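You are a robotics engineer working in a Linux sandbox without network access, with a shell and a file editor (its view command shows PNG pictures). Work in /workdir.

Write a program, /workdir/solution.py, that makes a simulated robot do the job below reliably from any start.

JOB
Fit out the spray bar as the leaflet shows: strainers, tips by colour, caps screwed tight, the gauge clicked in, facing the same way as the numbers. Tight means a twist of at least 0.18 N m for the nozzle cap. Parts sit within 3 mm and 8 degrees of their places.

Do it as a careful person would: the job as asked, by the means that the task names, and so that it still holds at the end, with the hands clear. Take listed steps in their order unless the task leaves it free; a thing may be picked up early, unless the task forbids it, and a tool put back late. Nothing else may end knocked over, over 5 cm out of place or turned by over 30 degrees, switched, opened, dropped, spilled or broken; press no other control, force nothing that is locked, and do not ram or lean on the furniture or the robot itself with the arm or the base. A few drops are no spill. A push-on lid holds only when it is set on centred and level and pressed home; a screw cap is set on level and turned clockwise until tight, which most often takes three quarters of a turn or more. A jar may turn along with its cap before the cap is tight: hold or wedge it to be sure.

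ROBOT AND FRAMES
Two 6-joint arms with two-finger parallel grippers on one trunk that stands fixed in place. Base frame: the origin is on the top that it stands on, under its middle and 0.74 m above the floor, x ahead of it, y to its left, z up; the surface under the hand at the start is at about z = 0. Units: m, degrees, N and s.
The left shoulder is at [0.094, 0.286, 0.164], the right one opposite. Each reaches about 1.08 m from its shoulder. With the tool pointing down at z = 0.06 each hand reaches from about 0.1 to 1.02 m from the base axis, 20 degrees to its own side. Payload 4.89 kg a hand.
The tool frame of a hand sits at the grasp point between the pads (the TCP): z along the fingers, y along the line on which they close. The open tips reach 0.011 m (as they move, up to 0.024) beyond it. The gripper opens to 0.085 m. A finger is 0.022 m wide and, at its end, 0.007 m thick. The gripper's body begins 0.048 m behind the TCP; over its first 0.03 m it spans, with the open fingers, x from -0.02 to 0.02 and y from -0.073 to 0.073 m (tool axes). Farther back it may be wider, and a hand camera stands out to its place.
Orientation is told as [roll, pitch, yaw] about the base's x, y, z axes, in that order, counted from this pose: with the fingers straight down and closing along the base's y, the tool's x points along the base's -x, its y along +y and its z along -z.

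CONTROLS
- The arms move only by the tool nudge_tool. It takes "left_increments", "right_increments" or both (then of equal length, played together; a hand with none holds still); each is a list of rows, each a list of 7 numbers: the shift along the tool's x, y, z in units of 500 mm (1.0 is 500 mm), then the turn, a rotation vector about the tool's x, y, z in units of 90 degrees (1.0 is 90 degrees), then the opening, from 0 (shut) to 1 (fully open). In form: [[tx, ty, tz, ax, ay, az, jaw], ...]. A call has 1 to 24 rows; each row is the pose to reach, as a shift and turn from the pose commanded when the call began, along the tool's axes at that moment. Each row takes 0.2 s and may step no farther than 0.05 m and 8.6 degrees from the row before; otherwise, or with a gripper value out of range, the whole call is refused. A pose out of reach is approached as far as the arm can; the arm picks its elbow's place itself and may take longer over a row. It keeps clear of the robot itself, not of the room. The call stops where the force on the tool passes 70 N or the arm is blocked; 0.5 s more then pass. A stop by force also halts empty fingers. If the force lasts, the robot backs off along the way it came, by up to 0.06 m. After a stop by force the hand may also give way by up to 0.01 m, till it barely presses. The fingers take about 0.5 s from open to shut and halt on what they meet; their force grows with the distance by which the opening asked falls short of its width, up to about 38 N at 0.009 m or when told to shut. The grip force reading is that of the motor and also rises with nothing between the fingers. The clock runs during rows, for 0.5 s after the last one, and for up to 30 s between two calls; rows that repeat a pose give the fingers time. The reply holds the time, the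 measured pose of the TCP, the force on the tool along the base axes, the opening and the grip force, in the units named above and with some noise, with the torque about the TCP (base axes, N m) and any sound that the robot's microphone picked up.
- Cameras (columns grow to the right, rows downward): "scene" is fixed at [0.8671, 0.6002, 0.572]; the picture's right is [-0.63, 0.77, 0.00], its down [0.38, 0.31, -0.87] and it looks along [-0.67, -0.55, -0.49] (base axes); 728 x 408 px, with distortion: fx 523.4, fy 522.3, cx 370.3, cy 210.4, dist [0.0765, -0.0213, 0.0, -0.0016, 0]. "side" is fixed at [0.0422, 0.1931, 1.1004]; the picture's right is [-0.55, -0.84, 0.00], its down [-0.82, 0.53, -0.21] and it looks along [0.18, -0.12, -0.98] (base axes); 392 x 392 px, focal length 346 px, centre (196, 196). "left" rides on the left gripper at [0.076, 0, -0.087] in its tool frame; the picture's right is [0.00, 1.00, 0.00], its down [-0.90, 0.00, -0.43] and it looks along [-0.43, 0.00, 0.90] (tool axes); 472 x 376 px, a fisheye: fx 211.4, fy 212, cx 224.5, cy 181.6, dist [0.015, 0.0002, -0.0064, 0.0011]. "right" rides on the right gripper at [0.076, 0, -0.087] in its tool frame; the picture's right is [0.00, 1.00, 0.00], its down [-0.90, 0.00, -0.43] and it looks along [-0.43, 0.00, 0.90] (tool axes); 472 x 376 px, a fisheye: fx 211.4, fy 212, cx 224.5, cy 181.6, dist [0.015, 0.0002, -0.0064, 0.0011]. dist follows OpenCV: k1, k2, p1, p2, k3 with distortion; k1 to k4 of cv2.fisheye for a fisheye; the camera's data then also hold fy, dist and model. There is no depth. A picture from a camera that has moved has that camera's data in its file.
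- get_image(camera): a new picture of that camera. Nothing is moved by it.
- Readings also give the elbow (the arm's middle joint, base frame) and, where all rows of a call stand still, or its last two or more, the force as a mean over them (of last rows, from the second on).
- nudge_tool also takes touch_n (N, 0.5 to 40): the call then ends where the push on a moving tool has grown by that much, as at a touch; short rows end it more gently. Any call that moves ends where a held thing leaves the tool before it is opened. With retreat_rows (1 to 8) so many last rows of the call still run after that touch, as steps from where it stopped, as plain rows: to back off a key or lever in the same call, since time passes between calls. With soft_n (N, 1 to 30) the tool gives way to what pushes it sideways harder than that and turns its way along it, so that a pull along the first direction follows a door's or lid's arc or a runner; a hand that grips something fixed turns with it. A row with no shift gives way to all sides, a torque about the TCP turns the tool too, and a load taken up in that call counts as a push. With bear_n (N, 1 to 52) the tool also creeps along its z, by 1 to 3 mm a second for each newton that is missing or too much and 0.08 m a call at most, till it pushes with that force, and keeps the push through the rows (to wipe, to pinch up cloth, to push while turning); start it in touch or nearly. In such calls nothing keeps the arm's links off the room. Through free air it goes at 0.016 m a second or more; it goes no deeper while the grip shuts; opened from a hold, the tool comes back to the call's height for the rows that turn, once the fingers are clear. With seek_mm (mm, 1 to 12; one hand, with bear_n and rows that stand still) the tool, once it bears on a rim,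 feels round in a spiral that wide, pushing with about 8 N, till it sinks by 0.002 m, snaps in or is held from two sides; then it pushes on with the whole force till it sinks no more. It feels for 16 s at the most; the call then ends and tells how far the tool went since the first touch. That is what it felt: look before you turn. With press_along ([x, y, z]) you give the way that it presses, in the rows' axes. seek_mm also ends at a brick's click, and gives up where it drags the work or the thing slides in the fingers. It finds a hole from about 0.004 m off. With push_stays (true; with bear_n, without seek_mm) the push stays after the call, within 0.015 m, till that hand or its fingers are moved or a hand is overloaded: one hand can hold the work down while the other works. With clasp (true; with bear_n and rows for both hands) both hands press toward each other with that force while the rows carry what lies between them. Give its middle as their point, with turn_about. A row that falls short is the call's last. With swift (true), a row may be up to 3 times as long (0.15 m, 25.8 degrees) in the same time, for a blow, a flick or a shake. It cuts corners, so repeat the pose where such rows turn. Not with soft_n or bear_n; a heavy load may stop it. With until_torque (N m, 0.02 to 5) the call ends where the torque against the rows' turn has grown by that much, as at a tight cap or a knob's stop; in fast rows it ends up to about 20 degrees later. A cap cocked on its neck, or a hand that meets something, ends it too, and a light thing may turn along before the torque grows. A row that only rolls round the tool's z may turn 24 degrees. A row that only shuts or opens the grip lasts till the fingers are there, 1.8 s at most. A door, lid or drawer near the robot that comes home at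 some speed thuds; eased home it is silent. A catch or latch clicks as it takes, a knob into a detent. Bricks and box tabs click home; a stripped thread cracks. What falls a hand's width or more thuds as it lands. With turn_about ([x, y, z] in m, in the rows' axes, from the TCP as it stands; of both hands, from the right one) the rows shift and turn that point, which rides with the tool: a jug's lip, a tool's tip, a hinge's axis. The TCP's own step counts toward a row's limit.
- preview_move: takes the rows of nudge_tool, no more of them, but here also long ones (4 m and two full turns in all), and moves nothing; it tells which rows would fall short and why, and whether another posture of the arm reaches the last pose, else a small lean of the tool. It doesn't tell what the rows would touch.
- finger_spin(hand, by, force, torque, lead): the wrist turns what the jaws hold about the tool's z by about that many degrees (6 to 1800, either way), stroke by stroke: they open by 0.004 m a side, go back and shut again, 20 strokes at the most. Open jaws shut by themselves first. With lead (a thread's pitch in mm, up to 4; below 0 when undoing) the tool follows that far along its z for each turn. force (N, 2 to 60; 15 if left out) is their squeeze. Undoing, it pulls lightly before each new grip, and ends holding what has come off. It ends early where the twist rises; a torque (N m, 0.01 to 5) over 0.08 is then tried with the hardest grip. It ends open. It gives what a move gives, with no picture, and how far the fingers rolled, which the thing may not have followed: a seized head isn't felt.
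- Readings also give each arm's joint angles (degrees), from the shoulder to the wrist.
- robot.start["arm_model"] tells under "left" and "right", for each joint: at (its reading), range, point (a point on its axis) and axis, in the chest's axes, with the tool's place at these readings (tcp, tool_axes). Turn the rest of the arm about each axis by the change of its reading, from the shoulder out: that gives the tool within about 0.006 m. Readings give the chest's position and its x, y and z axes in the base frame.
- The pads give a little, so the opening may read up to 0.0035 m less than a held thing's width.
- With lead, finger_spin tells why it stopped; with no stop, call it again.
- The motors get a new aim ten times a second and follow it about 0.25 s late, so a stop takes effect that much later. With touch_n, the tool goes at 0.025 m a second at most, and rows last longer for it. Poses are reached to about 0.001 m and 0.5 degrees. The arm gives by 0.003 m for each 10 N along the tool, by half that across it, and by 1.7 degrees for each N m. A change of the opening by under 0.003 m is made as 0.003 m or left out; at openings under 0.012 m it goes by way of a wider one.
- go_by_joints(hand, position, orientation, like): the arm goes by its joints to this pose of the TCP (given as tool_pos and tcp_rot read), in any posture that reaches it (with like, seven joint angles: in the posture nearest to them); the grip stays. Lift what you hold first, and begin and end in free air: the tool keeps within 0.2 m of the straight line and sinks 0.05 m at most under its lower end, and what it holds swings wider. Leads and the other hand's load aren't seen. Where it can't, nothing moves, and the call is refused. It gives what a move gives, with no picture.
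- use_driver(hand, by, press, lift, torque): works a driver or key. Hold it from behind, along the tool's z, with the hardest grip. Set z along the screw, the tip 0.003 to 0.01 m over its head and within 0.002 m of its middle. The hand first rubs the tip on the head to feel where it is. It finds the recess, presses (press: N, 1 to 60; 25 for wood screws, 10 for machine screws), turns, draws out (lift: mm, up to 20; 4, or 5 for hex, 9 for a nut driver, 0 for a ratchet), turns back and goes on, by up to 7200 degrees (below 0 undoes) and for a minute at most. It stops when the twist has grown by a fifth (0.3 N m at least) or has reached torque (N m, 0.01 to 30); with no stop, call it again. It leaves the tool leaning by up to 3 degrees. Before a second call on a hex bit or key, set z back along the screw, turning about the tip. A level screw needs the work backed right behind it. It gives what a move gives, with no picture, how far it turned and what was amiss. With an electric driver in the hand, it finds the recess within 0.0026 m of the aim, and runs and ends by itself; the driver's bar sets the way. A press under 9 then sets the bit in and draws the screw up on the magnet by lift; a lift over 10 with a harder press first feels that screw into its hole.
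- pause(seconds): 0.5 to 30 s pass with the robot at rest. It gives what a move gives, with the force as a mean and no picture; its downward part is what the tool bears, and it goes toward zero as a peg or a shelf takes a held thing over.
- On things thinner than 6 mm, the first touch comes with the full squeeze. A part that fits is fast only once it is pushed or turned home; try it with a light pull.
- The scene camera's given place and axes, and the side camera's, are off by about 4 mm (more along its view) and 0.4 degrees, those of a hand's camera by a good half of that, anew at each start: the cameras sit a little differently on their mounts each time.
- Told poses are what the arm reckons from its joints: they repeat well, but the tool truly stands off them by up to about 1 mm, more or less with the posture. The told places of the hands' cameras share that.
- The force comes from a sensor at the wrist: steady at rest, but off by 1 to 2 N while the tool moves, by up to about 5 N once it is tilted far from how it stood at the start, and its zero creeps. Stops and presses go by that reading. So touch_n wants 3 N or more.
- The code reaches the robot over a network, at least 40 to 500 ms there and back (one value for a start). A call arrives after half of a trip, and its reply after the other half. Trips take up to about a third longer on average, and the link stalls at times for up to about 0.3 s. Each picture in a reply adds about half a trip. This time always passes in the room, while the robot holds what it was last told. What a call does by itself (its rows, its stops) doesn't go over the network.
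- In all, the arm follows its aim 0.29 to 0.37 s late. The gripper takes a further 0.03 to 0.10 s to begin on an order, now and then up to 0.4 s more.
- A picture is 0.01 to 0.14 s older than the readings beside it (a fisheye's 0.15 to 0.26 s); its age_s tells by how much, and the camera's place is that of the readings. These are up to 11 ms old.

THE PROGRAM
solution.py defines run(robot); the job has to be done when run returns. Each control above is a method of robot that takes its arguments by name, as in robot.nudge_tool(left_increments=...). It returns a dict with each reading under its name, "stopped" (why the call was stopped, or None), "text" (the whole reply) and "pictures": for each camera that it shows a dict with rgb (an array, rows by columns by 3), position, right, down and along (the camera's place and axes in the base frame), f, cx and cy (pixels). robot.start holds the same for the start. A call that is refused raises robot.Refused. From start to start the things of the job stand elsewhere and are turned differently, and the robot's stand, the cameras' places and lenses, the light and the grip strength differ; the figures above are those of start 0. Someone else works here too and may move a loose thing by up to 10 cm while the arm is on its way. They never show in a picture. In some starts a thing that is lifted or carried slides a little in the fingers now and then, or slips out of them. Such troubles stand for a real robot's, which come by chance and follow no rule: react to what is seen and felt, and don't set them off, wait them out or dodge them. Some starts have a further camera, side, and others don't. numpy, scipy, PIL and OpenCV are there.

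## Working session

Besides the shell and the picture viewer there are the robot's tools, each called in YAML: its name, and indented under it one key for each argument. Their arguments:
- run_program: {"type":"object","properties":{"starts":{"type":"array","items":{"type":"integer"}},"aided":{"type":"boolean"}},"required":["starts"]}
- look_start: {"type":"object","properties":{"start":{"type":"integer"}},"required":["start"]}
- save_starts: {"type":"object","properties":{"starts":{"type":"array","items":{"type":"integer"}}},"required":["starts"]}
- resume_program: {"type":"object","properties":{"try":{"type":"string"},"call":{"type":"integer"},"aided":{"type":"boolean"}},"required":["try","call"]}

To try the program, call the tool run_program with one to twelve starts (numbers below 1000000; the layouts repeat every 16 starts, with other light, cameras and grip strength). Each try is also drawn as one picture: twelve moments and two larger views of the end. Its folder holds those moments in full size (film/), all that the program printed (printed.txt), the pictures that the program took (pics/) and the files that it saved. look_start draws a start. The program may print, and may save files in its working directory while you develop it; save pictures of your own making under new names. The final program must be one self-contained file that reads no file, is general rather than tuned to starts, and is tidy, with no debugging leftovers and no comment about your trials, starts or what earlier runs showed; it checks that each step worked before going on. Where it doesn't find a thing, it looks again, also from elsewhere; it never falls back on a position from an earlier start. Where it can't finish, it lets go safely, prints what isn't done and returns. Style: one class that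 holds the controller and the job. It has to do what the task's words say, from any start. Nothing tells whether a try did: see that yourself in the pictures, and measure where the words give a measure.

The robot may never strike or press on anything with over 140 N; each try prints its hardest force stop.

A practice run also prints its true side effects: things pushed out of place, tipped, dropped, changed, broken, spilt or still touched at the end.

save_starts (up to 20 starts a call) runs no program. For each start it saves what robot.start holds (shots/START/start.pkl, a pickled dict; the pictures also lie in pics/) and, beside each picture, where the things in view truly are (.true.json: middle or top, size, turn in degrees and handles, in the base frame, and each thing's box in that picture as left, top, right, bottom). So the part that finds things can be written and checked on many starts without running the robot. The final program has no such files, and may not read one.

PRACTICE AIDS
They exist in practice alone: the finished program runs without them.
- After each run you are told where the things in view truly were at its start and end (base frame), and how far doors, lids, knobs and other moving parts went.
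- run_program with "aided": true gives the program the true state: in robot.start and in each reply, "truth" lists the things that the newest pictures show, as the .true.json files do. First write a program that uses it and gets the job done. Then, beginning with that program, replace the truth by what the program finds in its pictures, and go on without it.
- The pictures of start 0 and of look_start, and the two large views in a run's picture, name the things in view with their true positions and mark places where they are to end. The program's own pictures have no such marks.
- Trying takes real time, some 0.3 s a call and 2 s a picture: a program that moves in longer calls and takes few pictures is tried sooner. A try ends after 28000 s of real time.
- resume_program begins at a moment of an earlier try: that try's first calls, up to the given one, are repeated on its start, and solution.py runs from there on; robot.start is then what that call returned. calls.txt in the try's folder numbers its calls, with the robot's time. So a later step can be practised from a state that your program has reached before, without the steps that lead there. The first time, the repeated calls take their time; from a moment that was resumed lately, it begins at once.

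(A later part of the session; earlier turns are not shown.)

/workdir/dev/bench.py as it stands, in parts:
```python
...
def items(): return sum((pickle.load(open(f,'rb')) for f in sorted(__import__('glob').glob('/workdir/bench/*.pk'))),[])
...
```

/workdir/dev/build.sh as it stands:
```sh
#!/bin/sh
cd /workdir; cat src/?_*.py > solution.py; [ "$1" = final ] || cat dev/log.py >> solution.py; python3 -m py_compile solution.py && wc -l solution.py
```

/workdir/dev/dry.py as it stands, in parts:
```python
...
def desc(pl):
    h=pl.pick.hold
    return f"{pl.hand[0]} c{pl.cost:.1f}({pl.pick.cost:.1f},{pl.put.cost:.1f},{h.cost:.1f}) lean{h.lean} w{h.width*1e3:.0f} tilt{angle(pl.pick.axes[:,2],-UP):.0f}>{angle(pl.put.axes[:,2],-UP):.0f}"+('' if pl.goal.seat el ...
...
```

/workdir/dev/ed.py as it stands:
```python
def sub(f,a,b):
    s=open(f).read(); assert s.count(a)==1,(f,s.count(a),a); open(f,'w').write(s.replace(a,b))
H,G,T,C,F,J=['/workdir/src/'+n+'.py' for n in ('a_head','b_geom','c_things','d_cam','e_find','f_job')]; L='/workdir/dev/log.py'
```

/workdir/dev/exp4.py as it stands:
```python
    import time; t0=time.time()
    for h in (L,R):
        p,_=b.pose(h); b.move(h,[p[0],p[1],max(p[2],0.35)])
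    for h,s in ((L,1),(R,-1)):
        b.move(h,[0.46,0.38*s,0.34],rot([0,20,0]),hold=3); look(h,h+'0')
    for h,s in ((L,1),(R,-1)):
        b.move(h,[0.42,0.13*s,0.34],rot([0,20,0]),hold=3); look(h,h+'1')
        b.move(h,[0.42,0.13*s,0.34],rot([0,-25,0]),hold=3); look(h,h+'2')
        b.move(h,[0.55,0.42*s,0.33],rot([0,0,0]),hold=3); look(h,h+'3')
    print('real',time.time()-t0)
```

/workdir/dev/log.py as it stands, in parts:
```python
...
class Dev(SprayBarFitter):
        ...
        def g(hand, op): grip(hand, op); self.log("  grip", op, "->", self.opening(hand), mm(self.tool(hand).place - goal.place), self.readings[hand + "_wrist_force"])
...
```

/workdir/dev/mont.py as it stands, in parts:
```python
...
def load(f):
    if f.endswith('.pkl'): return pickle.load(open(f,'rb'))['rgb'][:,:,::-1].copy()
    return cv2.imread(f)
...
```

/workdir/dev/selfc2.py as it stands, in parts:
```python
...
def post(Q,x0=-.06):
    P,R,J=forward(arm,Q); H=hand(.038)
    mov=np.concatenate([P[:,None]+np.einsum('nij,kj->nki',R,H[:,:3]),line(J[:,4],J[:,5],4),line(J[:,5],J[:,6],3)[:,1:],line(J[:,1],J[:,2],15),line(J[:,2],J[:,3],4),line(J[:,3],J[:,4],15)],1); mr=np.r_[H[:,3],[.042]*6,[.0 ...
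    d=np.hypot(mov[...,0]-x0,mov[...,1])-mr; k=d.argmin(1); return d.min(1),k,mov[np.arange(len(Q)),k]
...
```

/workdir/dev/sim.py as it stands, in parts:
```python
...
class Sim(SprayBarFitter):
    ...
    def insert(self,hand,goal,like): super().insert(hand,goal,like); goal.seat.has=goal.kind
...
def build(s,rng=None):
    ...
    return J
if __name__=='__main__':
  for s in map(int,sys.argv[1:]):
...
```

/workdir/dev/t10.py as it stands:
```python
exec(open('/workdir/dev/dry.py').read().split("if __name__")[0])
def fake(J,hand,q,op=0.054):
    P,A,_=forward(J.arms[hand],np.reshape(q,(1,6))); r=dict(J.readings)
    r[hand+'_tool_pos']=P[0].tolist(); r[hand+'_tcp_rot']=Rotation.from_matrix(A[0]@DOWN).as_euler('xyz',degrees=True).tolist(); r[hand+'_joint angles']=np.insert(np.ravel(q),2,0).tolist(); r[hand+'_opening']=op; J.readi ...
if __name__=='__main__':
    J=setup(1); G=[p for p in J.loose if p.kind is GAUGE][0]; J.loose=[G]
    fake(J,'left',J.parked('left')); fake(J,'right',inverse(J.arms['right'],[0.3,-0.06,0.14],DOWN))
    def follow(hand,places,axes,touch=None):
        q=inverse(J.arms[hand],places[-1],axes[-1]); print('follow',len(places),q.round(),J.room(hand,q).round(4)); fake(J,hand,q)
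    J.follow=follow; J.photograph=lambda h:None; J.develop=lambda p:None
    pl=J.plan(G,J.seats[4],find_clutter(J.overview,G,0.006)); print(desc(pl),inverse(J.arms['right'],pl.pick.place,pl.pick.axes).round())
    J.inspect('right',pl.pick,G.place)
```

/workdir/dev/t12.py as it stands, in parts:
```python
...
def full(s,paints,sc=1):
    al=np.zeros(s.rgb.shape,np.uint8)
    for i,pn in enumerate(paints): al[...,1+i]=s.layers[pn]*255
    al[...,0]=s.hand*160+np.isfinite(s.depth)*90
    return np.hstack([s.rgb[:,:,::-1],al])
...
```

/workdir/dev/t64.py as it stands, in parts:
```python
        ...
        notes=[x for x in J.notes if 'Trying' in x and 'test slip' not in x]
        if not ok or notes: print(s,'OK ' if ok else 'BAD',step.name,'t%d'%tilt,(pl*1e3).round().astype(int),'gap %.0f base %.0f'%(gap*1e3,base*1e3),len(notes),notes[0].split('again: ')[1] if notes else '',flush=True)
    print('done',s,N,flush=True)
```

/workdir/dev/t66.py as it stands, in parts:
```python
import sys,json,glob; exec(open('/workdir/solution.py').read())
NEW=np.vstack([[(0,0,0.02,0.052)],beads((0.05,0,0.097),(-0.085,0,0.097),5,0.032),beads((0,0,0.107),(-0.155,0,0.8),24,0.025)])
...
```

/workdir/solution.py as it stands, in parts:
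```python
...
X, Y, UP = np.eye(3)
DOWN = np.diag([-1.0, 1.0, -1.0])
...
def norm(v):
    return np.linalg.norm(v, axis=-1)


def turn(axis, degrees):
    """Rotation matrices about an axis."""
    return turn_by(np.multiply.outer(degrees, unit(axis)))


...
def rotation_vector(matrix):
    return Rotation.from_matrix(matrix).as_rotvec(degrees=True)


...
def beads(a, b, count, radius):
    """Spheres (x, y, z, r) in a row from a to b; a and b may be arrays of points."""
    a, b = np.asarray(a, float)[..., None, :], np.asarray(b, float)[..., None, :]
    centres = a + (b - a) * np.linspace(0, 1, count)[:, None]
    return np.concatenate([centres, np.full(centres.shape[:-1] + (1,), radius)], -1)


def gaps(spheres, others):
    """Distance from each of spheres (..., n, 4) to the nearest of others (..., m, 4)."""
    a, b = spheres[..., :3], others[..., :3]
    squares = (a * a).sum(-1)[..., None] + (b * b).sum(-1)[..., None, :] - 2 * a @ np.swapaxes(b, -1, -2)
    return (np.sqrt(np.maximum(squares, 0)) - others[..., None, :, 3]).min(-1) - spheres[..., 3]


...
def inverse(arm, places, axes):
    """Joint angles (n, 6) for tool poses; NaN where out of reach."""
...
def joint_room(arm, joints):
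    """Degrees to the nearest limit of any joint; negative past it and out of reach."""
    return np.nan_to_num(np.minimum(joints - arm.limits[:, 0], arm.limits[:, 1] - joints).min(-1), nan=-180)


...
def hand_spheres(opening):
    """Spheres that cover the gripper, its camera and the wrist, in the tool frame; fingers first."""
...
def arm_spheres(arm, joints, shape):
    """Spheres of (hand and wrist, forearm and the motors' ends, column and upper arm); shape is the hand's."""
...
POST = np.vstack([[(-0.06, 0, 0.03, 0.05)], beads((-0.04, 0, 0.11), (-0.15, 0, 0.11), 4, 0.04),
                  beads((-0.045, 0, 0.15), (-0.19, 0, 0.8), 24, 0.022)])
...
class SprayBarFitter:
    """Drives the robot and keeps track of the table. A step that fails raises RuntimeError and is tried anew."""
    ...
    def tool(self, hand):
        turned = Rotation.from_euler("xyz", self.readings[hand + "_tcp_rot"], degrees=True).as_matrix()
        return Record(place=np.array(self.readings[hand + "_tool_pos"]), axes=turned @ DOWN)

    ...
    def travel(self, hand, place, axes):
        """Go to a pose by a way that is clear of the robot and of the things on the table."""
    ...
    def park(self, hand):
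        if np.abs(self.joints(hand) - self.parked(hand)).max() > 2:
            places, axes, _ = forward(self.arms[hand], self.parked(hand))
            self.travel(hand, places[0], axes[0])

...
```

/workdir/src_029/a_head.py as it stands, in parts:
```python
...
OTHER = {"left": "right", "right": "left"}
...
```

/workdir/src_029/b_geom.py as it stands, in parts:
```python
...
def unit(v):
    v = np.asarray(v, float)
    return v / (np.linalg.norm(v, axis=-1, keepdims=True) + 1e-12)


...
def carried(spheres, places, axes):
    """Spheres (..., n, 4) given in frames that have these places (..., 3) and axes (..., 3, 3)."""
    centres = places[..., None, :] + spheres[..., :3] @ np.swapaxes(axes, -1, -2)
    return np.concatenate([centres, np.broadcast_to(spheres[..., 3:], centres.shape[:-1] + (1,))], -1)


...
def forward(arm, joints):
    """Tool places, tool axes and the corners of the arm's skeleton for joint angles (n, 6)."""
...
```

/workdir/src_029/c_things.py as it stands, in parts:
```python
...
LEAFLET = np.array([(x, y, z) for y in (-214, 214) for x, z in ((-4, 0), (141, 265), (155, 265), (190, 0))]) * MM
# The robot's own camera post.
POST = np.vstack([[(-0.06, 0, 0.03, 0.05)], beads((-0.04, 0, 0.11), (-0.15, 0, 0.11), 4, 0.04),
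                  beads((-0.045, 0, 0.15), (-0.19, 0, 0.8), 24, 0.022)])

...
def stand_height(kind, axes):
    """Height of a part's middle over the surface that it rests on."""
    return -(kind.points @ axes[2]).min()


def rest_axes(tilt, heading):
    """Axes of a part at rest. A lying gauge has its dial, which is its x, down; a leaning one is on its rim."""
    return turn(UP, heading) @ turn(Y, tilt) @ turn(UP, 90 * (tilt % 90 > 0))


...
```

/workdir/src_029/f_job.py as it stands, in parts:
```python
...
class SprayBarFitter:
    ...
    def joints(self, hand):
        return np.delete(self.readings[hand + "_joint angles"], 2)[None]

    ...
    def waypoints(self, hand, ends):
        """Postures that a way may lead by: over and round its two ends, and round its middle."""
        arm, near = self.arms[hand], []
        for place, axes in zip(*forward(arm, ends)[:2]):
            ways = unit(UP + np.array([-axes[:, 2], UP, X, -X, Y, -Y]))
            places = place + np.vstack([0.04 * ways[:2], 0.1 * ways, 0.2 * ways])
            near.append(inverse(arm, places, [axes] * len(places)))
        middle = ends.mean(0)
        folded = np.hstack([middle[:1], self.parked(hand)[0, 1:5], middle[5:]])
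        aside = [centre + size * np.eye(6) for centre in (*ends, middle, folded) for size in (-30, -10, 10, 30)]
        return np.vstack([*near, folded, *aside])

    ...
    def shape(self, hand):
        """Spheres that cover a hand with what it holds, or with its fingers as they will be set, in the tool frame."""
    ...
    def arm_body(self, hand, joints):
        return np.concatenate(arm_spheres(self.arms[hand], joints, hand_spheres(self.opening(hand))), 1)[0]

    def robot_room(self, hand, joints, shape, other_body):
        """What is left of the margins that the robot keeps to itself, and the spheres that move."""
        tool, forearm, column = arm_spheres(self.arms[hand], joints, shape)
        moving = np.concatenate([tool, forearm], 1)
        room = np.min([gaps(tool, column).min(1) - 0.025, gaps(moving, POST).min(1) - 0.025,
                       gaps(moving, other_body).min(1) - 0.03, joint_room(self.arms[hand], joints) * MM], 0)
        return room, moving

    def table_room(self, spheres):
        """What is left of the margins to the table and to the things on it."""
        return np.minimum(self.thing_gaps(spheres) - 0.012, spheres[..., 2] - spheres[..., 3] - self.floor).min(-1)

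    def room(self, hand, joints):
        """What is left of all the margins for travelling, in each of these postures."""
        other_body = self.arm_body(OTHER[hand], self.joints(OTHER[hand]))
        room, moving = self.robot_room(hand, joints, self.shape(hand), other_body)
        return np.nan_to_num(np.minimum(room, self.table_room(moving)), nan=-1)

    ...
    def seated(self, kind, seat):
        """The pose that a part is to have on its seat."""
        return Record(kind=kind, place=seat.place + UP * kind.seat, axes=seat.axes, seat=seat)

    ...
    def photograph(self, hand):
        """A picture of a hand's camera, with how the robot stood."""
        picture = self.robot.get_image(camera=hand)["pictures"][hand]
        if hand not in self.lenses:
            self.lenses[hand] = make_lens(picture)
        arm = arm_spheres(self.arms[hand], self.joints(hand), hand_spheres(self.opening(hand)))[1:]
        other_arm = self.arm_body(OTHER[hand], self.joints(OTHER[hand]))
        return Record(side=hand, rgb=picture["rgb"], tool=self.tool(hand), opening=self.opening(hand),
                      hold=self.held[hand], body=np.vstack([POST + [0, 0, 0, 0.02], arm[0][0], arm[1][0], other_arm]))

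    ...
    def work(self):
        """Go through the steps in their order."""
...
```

View /workdir/v/ends.png

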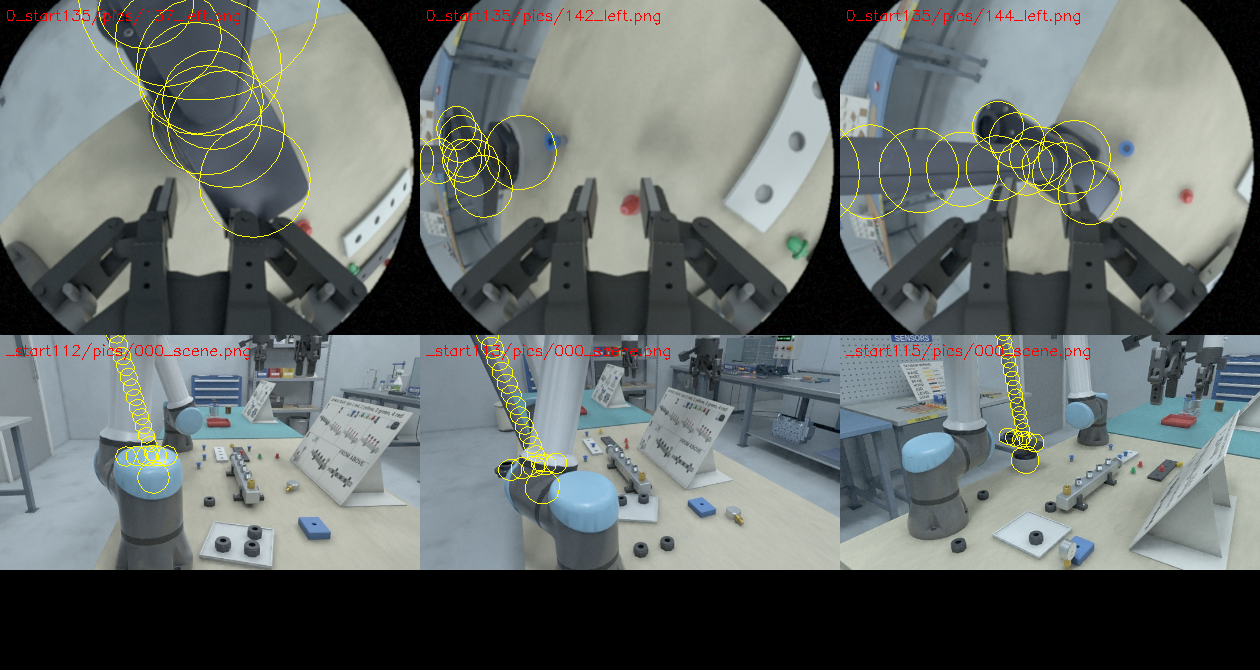

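```bash
cd /workdir; head -c 2500 dev/selfc.py; echo ......; head -c 1800 dev/selfc2.py; grep -l preview_move dev/*.py; grep -n -B12 -A6 preview_move dev/exp4.py | head -50
```

```text
import sys,pickle,re,collections
from kin import *
np.set_printoptions(precision=3,suppress=True,linewidth=200)
d=pickle.load(open('../shots/9/start.pkl','rb')); arm=read_arm(d['arm_model']['left'],np.array(d['chest position']))
o=pickle.load(open('../runs/005_start9/oracle.pkl','rb'))
def tipz(w): return -0.0325+np.sqrt(0.0572**2-(w/2-0.005)**2)
def hand(w):
    t=tipz(w); h=w/2
    fin=[(.007,h+.004,t-.004,.004),(-.007,h+.004,t-.004,.004),(.004,h+.007,t-.013,.007),(-.004,h+.007,t-.013,.007),(0,h+.006,t-.028,.011),(0,h+.013,t-.048,.016),(0,.037+.55*h,t-.074,.019),(0,.056,t-.102,.02)]
    S=fin+[(x,-y,z,r) for x,y,z,r in fin]+[(0,0,-.072,.026),(0,0,-.1,.04),(0,0,-.13,.04),(0,0,-.165,.041),(0,0,-.2,.041),(0,0,-.25,.043),(.081,0,-.103,.027),(-.043,0,-.098,.023),(-.043,0,-.125,.023)]
    return np.array(S)
def line(a,b,n): return a[:,None]+(b-a)[:,None]*np.linspace(0,1,n)[None,:,None]
def parts(Q):
    P,R,J=forward(arm,Q); H=hand(.038)
    mov=np.concatenate([P[:,None]+np.einsum('nij,kj->nki',R,H[:,:3]),line(J[:,4],J[:,5],4),line(J[:,5],J[:,6],3)[:,1:]],1); mr=np.r_[H[:,3],[.042]*6]
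    fix=np.concatenate([line(J[:,0]-[0,0,.15],J[:,0]+[0,0,.02],7),line(J[:,0],J[:,1]*1.2-.2*J[:,0],6)[:,1:],line(J[:,1],J[:,2],15)[:,1:10]],1); fr=np.r_[.075,.068,[.06]*5,[.06]*5,[.05]*9]
    return np.linalg.norm(mov[:,:,None]-fix[:,None],axis=3)-mr[:,None]-fr,P
rows=[]
for Q,t in o[:600]:
    D,P=parts(Q); m=D.reshape(len(Q),-1).min(1); am=[np.unravel_index(x.argmin(),x.shape) for x in D]
    if 'every' in t: k=m.argmin(); rows.append((1,m[k],am[k],P[k]))
    elif 'body' in t:
        k=int(re.search(r'\(row (\d+)',t)[1])-1; rows.append((0,m[k],am[k],P[k])); rows.append((1,m[k-1],am[k-1],P[k-1]))
g=collections.defaultdict(lambda:([],[]))
for ok,m,(i,j),p in rows:
    a='fing' if i<12 and i%8<5 or i==12 else 'link' if i<16 else 'body' if i<19 else 'wr3' if i<22 else 'cam' if i==22 else 'box' if i<25 else 'wr12'
    b='foot' if j<2 else 'col' if j<7 else 'sh' if j<12 else 'up'
    g[a,b][ok].append(m*1e3)
for k,(bad,ok) in sorted(g.items()): print(k,len(bad),len(ok),'bad max',np.sort(bad)[::-1][:6].round(0),'ok min',np.sort(ok)[:6].round(0))
for Q,t in o:
    if 'joint' in t:
        k=int(re.search(r'\(row (\d+)',t)[1])-1; print(Q[k].round(0),t[t.find('(row'):][:40],end=' | ')
        if np.random.rand()<.1: break
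print()
for Q,t in o[600:]:
    if 'body' in t or 'other' in t:
        k=int(re.search(r'\(row (\d+)',t)[1])-1; D,P=parts(Q); print(P[k],D[k].min().round(3),t[t.find(......
exec(open('selfc.py').read().split('rows=[]')[0])
def flip(Q):
    P,R,J=forward(arm,Q); v=Rotation.from_matrix(np.diag([-1.,1,-1])@R).as_rotvec(degrees=True); return np.abs(np.diff(v,axis=0)).max()>100
o=[(Q,t) for Q,t in o if not flip(Q)]; print(len(o),sum('joint' in t for Q,t in o))
rows=[]
def post(Q,x0=-.06):
    P,R,J=forward(arm,Q); H=hand(.038)
    mov=np.concatenate([P[:,None]+np.einsum('nij,kj->nki',R,H[:,:3]),line(J[:,4],J[:,5],4),line(J[:,5],J[:,6],3)[:,1:],line(J[:,1],J[:,2],15),line(J[:,2],J[:,3],4),line(J[:,3],J[:,4],15)],1); mr=np.r_[H[:,3],[.042]*6,[.05]*15,[.058]*4,[.04]*15]
    d=np.hypot(mov[...,0]-x0,mov[...,1])-mr; k=d.argmin(1); return d.min(1),k,mov[np.arange(len(Q)),k]
for Q,t in o:
    D,P=parts(Q); m=D.reshape(len(Q),-1).min(1); am=[np.unravel_index(x.argmin(),x.shape) for x in D]; dp,kp,mp=post(Q)
    if 'every' in t: k=m.argmin(); rows.append((1,m[k],am[k],Q[k]));  k=dp.argmin(); (dp[k]<.07) and print('ok post',dp[k].round(3),kp[k],mp[k])
    elif 'body' in t:
        k=int(re.search(r'\(row (\d+)',t)[1])-1
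        if m[k]>.06: print('BAD post',dp[k].round(3),kp[k],mp[k],dp[k-1].round(3)); continue
        rows.append((0,m[k],am[k],Q[k])); rows.append((1,m[k-1],am[k-1],Q[k-1]))
g=collections.defaultdict(lambda:([],[]))
for ok,m,(i,j),p in rows:
    a='fing' if i<16 and i%8<5 else 'link' if i<16 else 'body' if i<19 else 'wr3' if i<22 else 'cam' if i==22 else 'box' if i<25 else 'wr12'
    b='foot' if j<2 else 'col' if j<7 else 'sh' if j<12 else 'up'
    g[a,b][ok].append(m*1e3)
for k,(bad,ok) in sorted(g.items()): print(k,len(bad),len(ok),'bad max',np.sort(bad)[::-1][:6].round(0),'ok min',np.sort(ok)[:6].round(0))
print(np.sort([p[2] for ok,m,(i,j),p in rows if i>=25 and not ok]).round(0))
```

```bash
cd /workdir; cat src/?_*.py > solution.py; cat >> solution.py <<'E'

import pickle
NEW=np.vstack([[(0,0,0.02,0.052)],beads((0.05,0,0.097),(-0.085,0,0.097),5,0.032),beads((0,0,0.107),(-0.18,0,0.8),24,0.025)])
def run(robot):
    J=SprayBarFitter(robot); rng=np.random.default_rng(0); out=[]
    J.park("right"); J.jaws["left"]=0.031; J.travel("left",np.array([0.3,0.15,0.3]),DOWN); hand="left"; arm=J.arms[hand]; tool=J.tool(hand); sh=hand_spheres(0.031)
    while len(out)<700:
        axes=turn(UP,rng.uniform(0,360)); axes=axes@turn(Y,rng.uniform(0,55))@axes.T@turn(UP,rng.uniform(-140,140))@DOWN
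        a=rng.uniform(-60,110); way=turn(UP,a)@X; z=rng.choice([0.02,0.02,0.03,0.06,0.1])
        r=np.arange(0.3,0,-0.003); P=way*r[:,None]+UP*z; Q=inverse(arm,P,[axes]*len(P)); ok=joint_room(arm,Q)>0
        t,f,c=arm_spheres(arm,np.nan_to_num(Q),sh); mv=np.concatenate([t,f],1); g=gaps(mv,NEW).min(1); own=gaps(t,c).min(1)
        k=np.argmax(g<0.05)
        if k==0 or k+20>len(P) or not ok[k:k+20].all() or own[k:k+20].min()<0.03: continue
        places=np.vstack([[P[k]+way*0.05+UP*0.1],P[k:k+22]]); rv=rotation_vector(tool.axes.T@axes)
        if norm(rv)>150: continue
        rows=np.hstack([(places-tool.place)@tool.axes/0.5,np.tile(rv/90,(len(places),1)),np.full((len(places),1),0.031/0.085)])
        try: txt=robot.preview_move(left_increments=rows.tolist())["text"]
        except robot.Refused as e: txt="REFUSED "+str(e)
        out.append((Q[k:k+22],txt))
    pickle.dump(out,open("oracle.pkl","wb")); pickle.dump(vars(arm),open("arm.pkl","wb")); print(out[0][1][:600])
E
```

```text
(no output)
```

run_program:
  starts: [135]
  aided: true

```text
start 135: the program ran to its end; ended at 182 s after 702 calls; force stops 0; side effects: none; picture: runs/033_start135/film.png
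truly, at the start (base frame, m): nozzle strainer middle [0.182, 0.319, 0.012], turned -113.0 degrees; spray tip middle [0.168, 0.044, 0.012], turned 176.0 degrees; nozzle strainer middle [0.14, 0.109, 0.012], turned 156.0 degrees; spray tip middle [0.243, 0.331, 0.012], turned 119.0 degrees; nozzle strainer middle [0.154, 0.198, 0.012], turned -85.0 degrees; spray tip middle [0.32, 0.106, 0.009], turned -91.0 degrees; nozzle strainer middle [0.129, 0.021, 0.012], turned -5.0 degrees; spray tip middle [0.417, 0.207, 0.009], turned 88.0 degrees; nozzle cap middle [0.075, -0.263, 0.01], turned -57.0 degrees; nozzle cap middle [0.273, -0.439, 0.018], turned -75.0 degrees; nozzle cap middle [0.336, -0.413, 0.018], turned -65.0 degrees; nozzle cap middle [0.362, -0.548, 0.01], turned 155.0 degrees; pressure gauge middle [0.539, -0.324, 0.011], turned -90.0 degrees; black tip block middle [0.359, 0.201, 0.006], turned -84.0 degrees; leaflet middle [0.582, -0.063, 0.133], turned -83.0 degrees; white strainer block middle [0.255, 0.195, 0.007], turned -90.0 degrees
truly, at the end (base frame, m): nozzle strainer middle [0.182, 0.319, 0.012], turned -113.0 degrees; spray tip middle [0.168, 0.044, 0.012], turned 176.0 degrees; nozzle strainer middle [0.14, 0.109, 0.012], turned 156.0 degrees; spray tip middle [0.243, 0.331, 0.012], turned 119.0 degrees; nozzle strainer middle [0.154, 0.198, 0.012], turned -85.0 degrees; spray tip middle [0.32, 0.106, 0.009], turned -91.0 degrees; nozzle strainer middle [0.129, 0.021, 0.012], turned -5.0 degrees; spray tip middle [0.417, 0.207, 0.009], turned 88.0 degrees; nozzle cap middle [0.075, -0.263, 0.01], turned -57.0 degrees; nozzle cap middle [0.273, -0.439, 0.018], turned -75.0 degrees; nozzle cap middle [0.336, -0.413, 0.018], turned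 -65.0 degrees; nozzle cap middle [0.362, -0.548, 0.01], turned 155.0 degrees; pressure gauge middle [0.539, -0.324, 0.011], turned -90.0 degrees; white strainer block middle [0.255, 0.195, 0.007], turned -90.0 degrees; black tip block middle [0.359, 0.201, 0.006], turned -84.0 degrees; blue gauge block middle [0.425, -0.42, 0.011], turned -90.0 degrees
left hand would fall short: row 1, 2, 3, 4, 5, 6, 7, 8, 9, 10, 11, 12, 13, 14, 15, 16, 17, 18, 19, 20, 21, 22, 23 (row 1: the arm would meet the other arm; short by 0.084 m and 25.0 degrees; another posture of the arm reaches the last pose)
```

```bash
cd /workdir; dev/build.sh final; cat > dev/t69.py <<'E'
import pickle,re,collections; exec(open('/workdir/solution.py').read())
o=pickle.load(open('runs/033_start135/oracle.pkl','rb')); arm=Record(**pickle.load(open('runs/033_start135/arm.pkl','rb')))
print(collections.Counter(re.sub(r'[\d.]+','',(re.search(r'\(row \d+: ([^;]*)',t) or [0,t[:50]])[1]) for Q,t in o))
NEW=np.vstack([[(0,0,0.02,0.052)],beads((0.05,0,0.097),(-0.085,0,0.097),5,0.032),beads((0,0,0.107),(-0.18,0,0.8),24,0.025)])
sh=hand_spheres(0.031); data=[]
for Q,t in o:
    m=re.search(r'\(row (\d+): the arm would meet the robot',t)
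    if 'every' in t: data.append((1,Q[-1]))
    elif m and int(m[1])>1:
        k=int(m[1])-2; data.append((0,Q[k])); 
        if k: data.append((1,Q[k-1]))
ok=np.array([d[0] for d in data],bool); Q=np.array([d[1] for d in data]); t,f,c=arm_spheres(arm,Q,sh); mv=np.concatenate([t,f],1)
def show(NEW):
  D=norm(mv[:,:,None,:3]-NEW[:,:3])-mv[:,:,None,3]-NEW[:,3]; g=collections.defaultdict(lambda:([],[]))
  for d,k in zip(D,ok):
    i,j=np.unravel_index(d.argmin(),d.shape); a='fing' if i<22 and i%11<8 else 'link' if i<22 else 'cam' if i==23 else 'box' if i in(24,25) else 'body' if i<31 else 'wrist' if i<38 else 'fore'
    g[a,'foot' if j<1 else 'plate' if j<6 else 'pole'][int(k)].append(d.min()*1e3)
  for k,(bad,good) in sorted(g.items()): print(k,len(bad),len(good),'bad',np.percentile(bad or [np.nan],[0,25,50,75,95,100]).round(0),'ok min',np.sort(good)[:3].round(0))
if __name__=='__main__': show(NEW); print('old'); print(np.percentile(gaps(mv[~ok],POST).min(1)*1e3,[0,25,50,75,95,100]).round())
E
python3 dev/t69.py
```

```text
1521 solution.py
Counter({'every row is in reach': 513, 'the arm would meet the other arm': 87, "the arm would meet the robot's body": 63, 'joint  at its end ( is at the shoulder)': 37})
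('body', 'plate') 1 6 bad [16. 16. 16. 16. 16. 16.] ok min [-7. -5. -1.]
('body', 'pole') 0 2 bad [nan nan nan nan nan nan] ok min [-3.  2.]
('box', 'plate') 2 53 bad [-10.  -7.  -5.  -3.  -1.  -1.] ok min [-13. -13. -13.]
('box', 'pole') 3 23 bad [-14. -10.  -6.  -5.  -4.  -4.] ok min [-15. -14. -13.]
('cam', 'plate') 0 101 bad [nan nan nan nan nan nan] ok min [-15. -15. -15.]
('cam', 'pole') 0 25 bad [nan nan nan nan nan nan] ok min [-13. -12. -12.]
('fing', 'foot') 15 21 bad [-7. -5. -3. -1.  3.  5.] ok min [-13.  -8.  -5.]
('fing', 'plate') 1 40 bad [1. 1. 1. 1. 1. 1.] ok min [-15. -14. -14.]
('fore', 'plate') 0 1 bad [nan nan nan nan nan nan] ok min [36.]
('fore', 'pole') 1 33 bad [-16. -16. -16. -16. -16. -16.] ok min [-15. -13. -13.]
('link', 'plate') 13 234 bad [-12. -10.  -9.  -8.  -2.   2.] ok min [-16. -16. -15.]
('link', 'pole') 5 14 bad [-12. -12. -12. -12. -11. -10.] ok min [-13. -12. -11.]
('wrist', 'pole') 0 1 bad [nan nan nan nan nan nan] ok min [18.]
old
[-23.  -6.   5.  48.  56.  61.]
```

```bash
cd /workdir; python3 - <<'E'
exec(open('dev/ed.py').read())
sub(T,'''# The robot's own camera post.
POST = np.vstack([[(-0.06, 0, 0.03, 0.05)], beads((-0.04, 0, 0.11), (-0.15, 0, 0.11), 4, 0.04),
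                  beads((-0.045, 0, 0.15), (-0.19, 0, 0.8), 24, 0.022)])''','''# The robot's own camera post: its foot and neck, the plate on them, and the pole.
POST = np.vstack([(0, 0, 0.02, 0.052), (0, 0, 0.06, 0.04), beads((0.05, 0, 0.097), (-0.085, 0, 0.097), 5, 0.032),
                  beads((0, 0, 0.107), (-0.18, 0, 0.8), 24, 0.025)])''')
sub(J,"gaps(moving, POST).min(1) - 0.025","gaps(moving, POST).min(1) - 0.012")
sub(J,"POST + [0, 0, 0, 0.02]","POST + [0, 0, 0, 0.01]")
E
dev/build.sh final; export OMP_NUM_THREADS=1; (python3 dev/sim.py 0 1 2 3 4 5 6 7 > /tmp/s1.txt 2>&1 &  python3 dev/sim.py 8 9 10 11 12 13 14 15 > /tmp/s2.txt 2>&1; wait); grep -v "test slip\|base" /tmp/s1.txt /tmp/s2.txt -h | cut -c1-130
```

```text
1521 solution.py
== 0 rows 1958 t 26
     yellow tip 2 [321 422   9] l c9.8(3.9,0.6,0.3) lean-50 w21 tilt58>9 STAGE [0.41 0.12 0.01] t41
== 1 rows 1836 t 25
     gauge [ 488 -341   11] r c6.9(2.0,3.2,1.6) lean-40 w40 tilt50>57
== 2 rows 1950 t 25
     strainer 4 [200  66   9] l c8.5(3.9,2.8,1.8) lean-50 w21 tilt30>50
     green tip 3 [275  95  12] r c21.6(19.6,0.3,1.8) lean-20 w13 tilt20>20
== 3 rows 2051 t 31
     cap 1: Trying again: the left hand finds no clear way.
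== 4 rows 1953 t 28
     strainer 1 [175 293   9] l c13.0(3.8,0.6,1.8) lean-110 w21 tilt33>30 STAGE [ 0.41 -0.07  0.01] t80
     gauge [ 474 -406   11] r c6.9(1.8,3.5,1.6) lean-40 w40 tilt50>57
== 5 rows 1914 t 25
== 6 rows 1822 t 24
     gauge [ 335 -318   11] r c6.9(2.3,3.5,1.1) lean-40 w40 tilt50>42
== 7 rows 2249 t 33
     green tip 3 [320 106   9] r c12.6(1.7,0.5,0.3) lean90 w21 tilt23>18 STAGE [ 0.19 -0.13  0.01] t108
     green tip 3 [ 185 -135    9] r c12.7(0.9,2.5,0.3) lean-90 w21 tilt18>49 STAGE [ 0.41 -0.16  0.01] t41
     red tip 4 [417 207   9] r c8.8(0.0,2.4,1.0) lean100 w21 tilt8>59 STAGE [ 0.41 -0.16  0.01] t41
     gauge [ 539 -324   11] r c9.5(1.6,0.9,1.6) lean-70 w40 tilt20>20 STAGE [ 0.41 -0.16  0.01] t90
== 8 rows 1939 t 24
== 9 rows 2081 t 51
     cap 1: Trying again: the left hand finds no clear way.
     cap 1: Trying again: the left hand finds no clear way.
     cap 4: Trying again: the left hand finds no clear way.
     cap 4: Trying again: the left hand finds no clear way.
== 10 rows 1900 t 20
== 11 rows 2125 t 32
     red tip 1 [410 232   9] l c11.8(0.9,0.6,0.3) lean-100 w21 tilt8>8 STAGE [ 0.19 -0.09  0.01] t108
     red tip 1 [185 -95   9] r c12.4(0.6,2.5,0.3) lean90 w21 tilt18>49 STAGE [ 0.18 -0.18  0.01] t41
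== 12 rows 1755 t 24
== 13 rows 1952 t 24
== 14 rows 1862 t 25
== 15 rows 1793 t 21
```

```bash
cd /workdir; sed "s/^REG=.*/REG={'str':((-0.03,0.13),(-0.02,0.22)),'tip':((0.0,0.15),(-0.1,0.2)),'cap':((-0.03,0.13),(-0.3,0.02)),'gau':((0.05,0.2),(-0.25,0.05))}/" dev/t64.py > dev/t70.py; export OMP_NUM_THREADS=1; (timeout 560 python3 dev/t70.py 1 50 0 2 > /tmp/m1.txt 2>&1 & timeout 560 python3 dev/t70.py 2 50 7 9 > /tmp/m2.txt 2>&1; wait); cat /tmp/m1.txt /tmp/m2.txt
```

```text
0 BAD strainer 1 t80 [65 42  9] gap 17 base 378 14 no grip reaches the strainer.
0 OK  gauge t90 [ 78 -48  11] gap 13 base 373 1 no grip reaches the gauge.
0 OK  cap 3 t0 [  28 -270   10] gap 200 base 153 2 the left hand finds no clear way.
done 0 50
2 OK  cap 1 t0 [  38 -261    9] gap 144 base 161 1 the left hand finds no clear way.
2 OK  cap 1 t0 [ -15 -233   10] gap 161 base 202 2 the left hand finds no clear way.
2 BAD gauge t90 [75 25 11] gap 11 base 396 14 no grip reaches the gauge.
2 BAD red tip 4 t0 [80  9 12] gap 17 base 412 14 no grip reaches the red tip.
done 2 50
7 BAD gauge t90 [  78 -146   11] gap 88 base 274 0 
7 OK  cap 3 t0 [   1 -245   10] gap 173 base 184 1 the left hand finds no clear way.
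7 OK  cap 2 t0 [ -12 -294   10] gap 222 base 145 2 the left hand finds no clear way.
7 BAD gauge t90 [120 -73  11] gap 71 base 352 0 
7 BAD gauge t90 [ 121 -196   11] gap 106 base 233 0 
7 BAD gauge t90 [  60 -199   11] gap 124 base 221 0 
done 7 50
9 BAD strainer 3 t80 [87 -6  9] gap 24 base 415 14 no grip reaches the strainer.
9 OK  red tip 4 t41 [ 33 168  11] gap 109 base 253 2 the right hand finds no clear way.
9 OK  cap 4 t0 [  22 -271   10] gap 160 base 154 2 the left hand finds no clear way.
9 OK  cap 3 t0 [ -26 -273   10] gap 202 base 171 3 the left hand finds no clear way.
9 BAD gauge t90 [92 -7 11] gap 16 base 414 14 no grip reaches the gauge.
done 9 50
```

```bash
cd /workdir; cat > dev/t71.py <<'E'
src=open('/workdir/dev/sim.py').read().split("if __name__=='__main__':")[0]; exec(src)
import traceback
s,k,x,y,tilt,head=map(int,sys.argv[1:7]); J=build(s); find_clutter=lambda *a:()
steps=list(J.steps); step=steps[k]; kind=step.kind
for sx in steps[:k]:
    g=J.seated(sx.kind,J.seats[sx.neck]); g.seat.spheres=np.vstack([g.seat.spheres,carried(sx.kind.spheres,g.place,g.axes)])
later={sx.kind.name for sx in steps[k+1:]}-{kind.name}; J.loose=[p for p in J.loose if p.kind.name in later]
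ax=rest_axes(tilt,head); J.loose.insert(0,Record(kind=kind,place=np.array([x/1e3,y/1e3,stand_height(kind,ax)]),axes=ax,tries=0)); J.steps=[step]
plan,route=J.plan,J.route
def p2(*a): r=plan(*a); print(desc(r)); return r
def r2(hand,ends):
    try: return route(hand,ends)
    except RuntimeError:
        st=J.waypoints(hand,ends); print('NOWAY',[f.name for f in traceback.extract_stack()[-4:-1]],ends.round().tolist(),(forward(J.arms[hand],ends)[0]*1e3).round().tolist(),(J.room(hand,ends)*1e3).round(),(J.room(hand,st)>0).sum(),len(st))
        q=np.linspace(*ends,12); t,f,c=arm_spheres(J.arms[hand],q,J.shape(hand)); mv=np.concatenate([t,f],1)
        print('   post',(gaps(mv,POST).min(1)*1e3).round(),'other',(gaps(mv,J.arm_body(OTHER[hand],J.joints(OTHER[hand]))).min(1)*1e3).round(),'table',(J.table_room(mv)*1e3).round()); raise
J.plan,J.route=p2,r2
try: J.work()
except RuntimeError as e: print('STOP',e)
print(J.notes[:6])
E
export OMP_NUM_THREADS=1; python3 dev/t71.py 9 8 9 -224 0 0 | cut -c1-330; python3 dev/t71.py 3 8 50 -260 0 0 | cut -c1-330; for h in 0 90 180 270; do python3 dev/t71.py 7 12 121 -196 90 $h | cut -c1-200 | head -9; done
```

```text
l c1.7(1.1,0.3,0.3) lean-20 w33 tilt20>20
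NOWAY ['inspect', 'inspect', 'travel'] [[-34.0, -20.0, 106.0, 86.0, 90.0, -34.0], [90.0, 27.0, 88.0, 115.0, 110.0, 91.0]] [[420.0, 500.0, 350.0], [3.0, -224.0, 151.0]] [51.  5.] 95 125
   post [175. 193. 211. 225. 234. 237. 232. 220. 203. 129.  57.  19.] other [331. 355. 376. 390. 398. 396. 326. 232. 126.  20. -67.  35.] table [144.  92.  42.  21.  21.  41.  76. 126. 105.  76.  87.  86.]
l c3.1(1.6,0.6,1.0) lean30 w33 tilt30>30
NOWAY ['inspect', 'inspect', 'travel'] [[-34.0, -20.0, 106.0, 86.0, 90.0, -34.0], [97.0, 26.0, 94.0, 115.0, 120.0, -81.0]] [[420.0, 500.0, 350.0], [-32.0, -184.0, 135.0]] [51.  2.] 95 125
   post [175. 193. 210. 225. 234. 236. 232. 220. 156.  73.   1.  14.] other [331. 356. 377. 392. 400. 375. 301. 202.  83. -27.   1.  64.] table [144.  95.  62.  24.   5.  26.  67. 122.  77.  73. 100.  76.]
r c3.1(2.2,0.6,0.3) lean30 w33 tilt30>30
r c3.1(2.2,0.6,0.3) lean30 w33 tilt30>30
['cap 1: Trying again: the left hand finds no clear way.', 'cap 1: Trying again: the left hand finds no clear way.']
l c3.8(2.5,0.6,0.8) lean-30 w33 tilt30>30
NOWAY ['inspect', 'inspect', 'travel'] [[-34.0, -20.0, 106.0, 86.0, 90.0, -34.0], [93.0, 32.0, 98.0, 137.0, 119.0, 76.0]] [[420.0, 500.0, 350.0], [8.0, -228.0, 74.0]] [51.  2.] 92 125
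   post [175. 196. 215. 230. 238. 237. 228. 210. 169.  88.  16.  14.] other [331. 357. 377. 391. 395. 391. 316. 221. 106.  -9. -14.  73.] table [228. 174. 128.  85.  68.  74.  97. 101.  38.  42.  45.  15.]
r c4.0(2.7,1.0,0.3) lean40 w33 tilt40>40
r c4.0(2.7,1.0,0.3) lean40 w33 tilt40>40
['cap 1: Trying again: the left hand finds no clear way.', 'base 39 at [  50. -260.   10.]']
r c5.1(1.7,2.2,1.2) lean-40 w40 tilt50>48
r c5.1(1.7,2.2,1.2) lean-40 w40 tilt50>48
['gauge: Trying again: test slip.']
l c4.4(2.0,1.3,1.1) lean-40 w40 tilt50>42
l c4.4(2.0,1.3,1.1) lean-40 w40 tilt50>42
['base 40 at [ 121. -196.   11.]', 'gauge: Trying again: test slip.']
r c6.2(2.9,2.1,1.2) lean-40 w40 tilt50>48
r c6.2(2.9,2.1,1.2) lean-40 w40 tilt50>48
['base 39 at [ 121. -196.   11.]', 'gauge: Trying again: test slip.']
r c8.4(1.5,0.8,1.1) lean-120 w40 tilt30>30 STAGE [ 0.18 -0.09  0.01] t90
r c8.4(1.5,0.8,1.1) lean-120 w40 tilt30>30 STAGE [ 0.18 -0.09  0.01] t90
r c10.5(0.5,0.2,0.8) lean-100 w40 tilt10>10 STAGE [ 0.41 -0.16  0.01] t90
r c10.5(0.5,0.2,0.8) lean-100 w40 tilt10>10 STAGE [ 0.41 -0.16  0.01] t90
l c4.2(1.8,1.3,1.1) lean-40 w40 tilt50>42
l c4.2(1.8,1.3,1.1) lean-40 w40 tilt50>42
['gauge [ 121 -196   11] r c8.4(1.5,0.8,1.1) lean-120 w40 tilt30>30 STAGE [ 0.18 -0.09  0.01] t90', 'gauge [180 -95  11] r c10.5(0.5,0.2,0.8) lean-100 w40 tilt10>10 STAGE [ 0.41 -0.16  0.01] t90', 'ba
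```

```bash
cd /workdir; python3 - <<'E'
exec(open('dev/ed.py').read())
sub(J,'''            ways = unit(UP + np.array([-axes[:, 2], UP, X, -X, Y, -Y]))
            places = place + np.vstack([0.04 * ways[:2], 0.1 * ways, 0.2 * ways])
''','''            ways = unit(UP + np.array([-axes[:, 2], UP, X, -X, Y, -Y]))
            inward = np.outer((0.1, 0.2, 0.3), unit((0.3, 0, max(place[2], 0.15)) - place))
            places = place + np.vstack([0.04 * ways[:2], 0.1 * ways, 0.2 * ways, inward])
''')
E
dev/build.sh final; export OMP_NUM_THREADS=1; python3 dev/t71.py 9 8 9 -224 0 0 | cut -c1-230; python3 dev/t71.py 3 8 50 -260 0 0 | cut -c1-230; sed -i "s/        if not ok or notes: print/        if not ok and not notes: print(J.notes[:5])\n        if not ok or notes: print/" dev/t70.py; timeout 400 python3 dev/t70.py 2 50 7 | cut -c1-700
```

```text
1522 solution.py
l c1.7(1.1,0.3,0.3) lean-20 w33 tilt20>20
NOWAY ['inspect', 'inspect', 'travel'] [[-34.0, -20.0, 106.0, 86.0, 90.0, -34.0], [90.0, 27.0, 88.0, 115.0, 110.0, 91.0]] [[420.0, 500.0, 350.0], [3.0, -224.0, 151.0]] [51.  5.] 100 131
   post [175. 193. 211. 225. 234. 237. 232. 220. 203. 129.  57.  19.] other [331. 355. 376. 390. 398. 396. 326. 232. 126.  20. -67.  35.] table [144.  92.  42.  21.  21.  41.  76. 126. 105.  76.  87.  86.]
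l c3.1(1.6,0.6,1.0) lean30 w33 tilt30>30
NOWAY ['inspect', 'inspect', 'travel'] [[-34.0, -20.0, 106.0, 86.0, 90.0, -34.0], [97.0, 26.0, 94.0, 115.0, 120.0, -81.0]] [[420.0, 500.0, 350.0], [-32.0, -184.0, 135.0]] [51.  2.] 99 131
   post [175. 193. 210. 225. 234. 236. 232. 220. 156.  73.   1.  14.] other [331. 356. 377. 392. 400. 375. 301. 202.  83. -27.   1.  64.] table [144.  95.  62.  24.   5.  26.  67. 122.  77.  73. 100.  76.]
r c3.1(2.2,0.6,0.3) lean30 w33 tilt30>30
r c3.1(2.2,0.6,0.3) lean30 w33 tilt30>30
['cap 1: Trying again: the left hand finds no clear way.', 'cap 1: Trying again: the left hand finds no clear way.']
l c3.8(2.5,0.6,0.8) lean-30 w33 tilt30>30
NOWAY ['inspect', 'inspect', 'travel'] [[-34.0, -20.0, 106.0, 86.0, 90.0, -34.0], [93.0, 32.0, 98.0, 137.0, 119.0, 76.0]] [[420.0, 500.0, 350.0], [8.0, -228.0, 74.0]] [51.  2.] 96 131
   post [175. 196. 215. 230. 238. 237. 228. 210. 169.  88.  16.  14.] other [331. 357. 377. 391. 395. 391. 316. 221. 106.  -9. -14.  73.] table [228. 174. 128.  85.  68.  74.  97. 101.  38.  42.  45.  15.]
r c4.0(2.7,1.0,0.3) lean40 w33 tilt40>40
r c4.0(2.7,1.0,0.3) lean40 w33 tilt40>40
['cap 1: Trying again: the left hand finds no clear way.', 'base 39 at [  50. -260.   10.]']
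['gauge [  78 -146   11] l c7.2(1.0,0.4,0.8) lean-110 w40 tilt20>20 STAGE [ 0.19 -0.13  0.01] t90', 'gauge [ 185 -135   11] r c11.2(1.2,0.2,0.8) lean-100 w40 tilt10>10 STAGE [ 0.41 -0.16  0.01] t90', 'gauge [ 405 -165   11] r c14.5(0.1,0.6,0.9) lean-80 w40 tilt10>10 STAGE [ 0.19 -0.13  0.01] t90', 'gauge [ 185 -135   11] r c18.5(0.6,0.1,0.9) lean-80 w40 tilt10>10 STAGE [ 0.41 -0.16  0.01] t90', 'gauge [ 405 -165   11] r c22.5(0.1,0.6,0.9) lean-80 w40 tilt10>10 STAGE [ 0.19 -0.13  0.01] t90']
7 BAD gauge t90 [  78 -146   11] gap 88 base 274 0 
7 OK  cap 3 t0 [   1 -245   10] gap 173 base 184 1 the left hand finds no clear way.
7 OK  cap 2 t0 [ -12 -294   10] gap 222 base 145 2 the left hand finds no clear way.
['gauge [120 -73  11] r c7.7(2.1,0.3,0.1) lean-90 w40 tilt0>0 STAGE [ 0.41 -0.16  0.01] t90', 'gauge [ 405 -165   11] r c10.5(0.1,0.6,0.9) lean-80 w40 tilt10>10 STAGE [ 0.19 -0.13  0.01] t90', 'gauge [ 185 -135   11] r c14.5(0.6,0.1,0.9) lean-80 w40 tilt10>10 STAGE [ 0.41 -0.16  0.01] t90', 'gauge [ 405 -165   11] r c18.5(0.1,0.6,0.9) lean-80 w40 tilt10>10 STAGE [ 0.19 -0.13  0.01] t90', 'gauge [ 185 -135   11] r c22.5(0.6,0.1,0.9) lean-80 w40 tilt10>10 STAGE [ 0.41 -0.16  0.01] t90']
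7 BAD gauge t90 [120 -73  11] gap 71 base 352 0 
['gauge [ 121 -196   11] r c8.1(1.3,0.6,1.2) lean-60 w40 tilt30>30 STAGE [ 0.19 -0.1   0.01] t90', 'gauge [ 185 -105   11] r c10.2(0.3,0.1,0.8) lean-80 w40 tilt10>10 STAGE [ 0.41 -0.16  0.01] t90', 'gauge [ 405 -165   11] r c14.5(0.1,0.6,0.9) lean-80 w40 tilt10>10 STAGE [ 0.19 -0.13  0.01] t90', 'gauge [ 185 -135   11] r c18.5(0.6,0.1,0.9) lean-80 w40 tilt10>10 STAGE [ 0.41 -0.16  0.01] t90', 'gauge [ 405 -165   11] r c22.5(0.1,0.6,0.9) lean-80 w40 tilt10>10 STAGE [ 0.19 -0.13  0.01] t90']
7 BAD gauge t90 [ 121 -196   11] gap 106 base 233 0 
['base 33 at [  60. -199.   11.]', 'gauge [  60 -199   11] r c8.9(2.1,0.6,1.2) lean-60 w40 tilt30>30 STAGE [ 0.19 -0.13  0.01] t90', 'gauge [ 185 -135   11] r c10.5(0.6,0.1,0.9) lean-80 w40 tilt10>10 STAGE [ 0.41 -0.16  0.01] t90', 'gauge [ 405 -165   11] r c14.5(0.1,0.6,0.9) lean-80 w40 tilt10>10 STAGE [ 0.19 -0.13  0.01] t90', 'gauge [ 185 -135   11] r c18.5(0.6,0.1,0.9) lean-80 w40 tilt10>10 STAGE [ 0.41 -0.16  0.01] t90']
7 BAD gauge t90 [  60 -199   11] gap 124 base 221 0 
done 7 50
```

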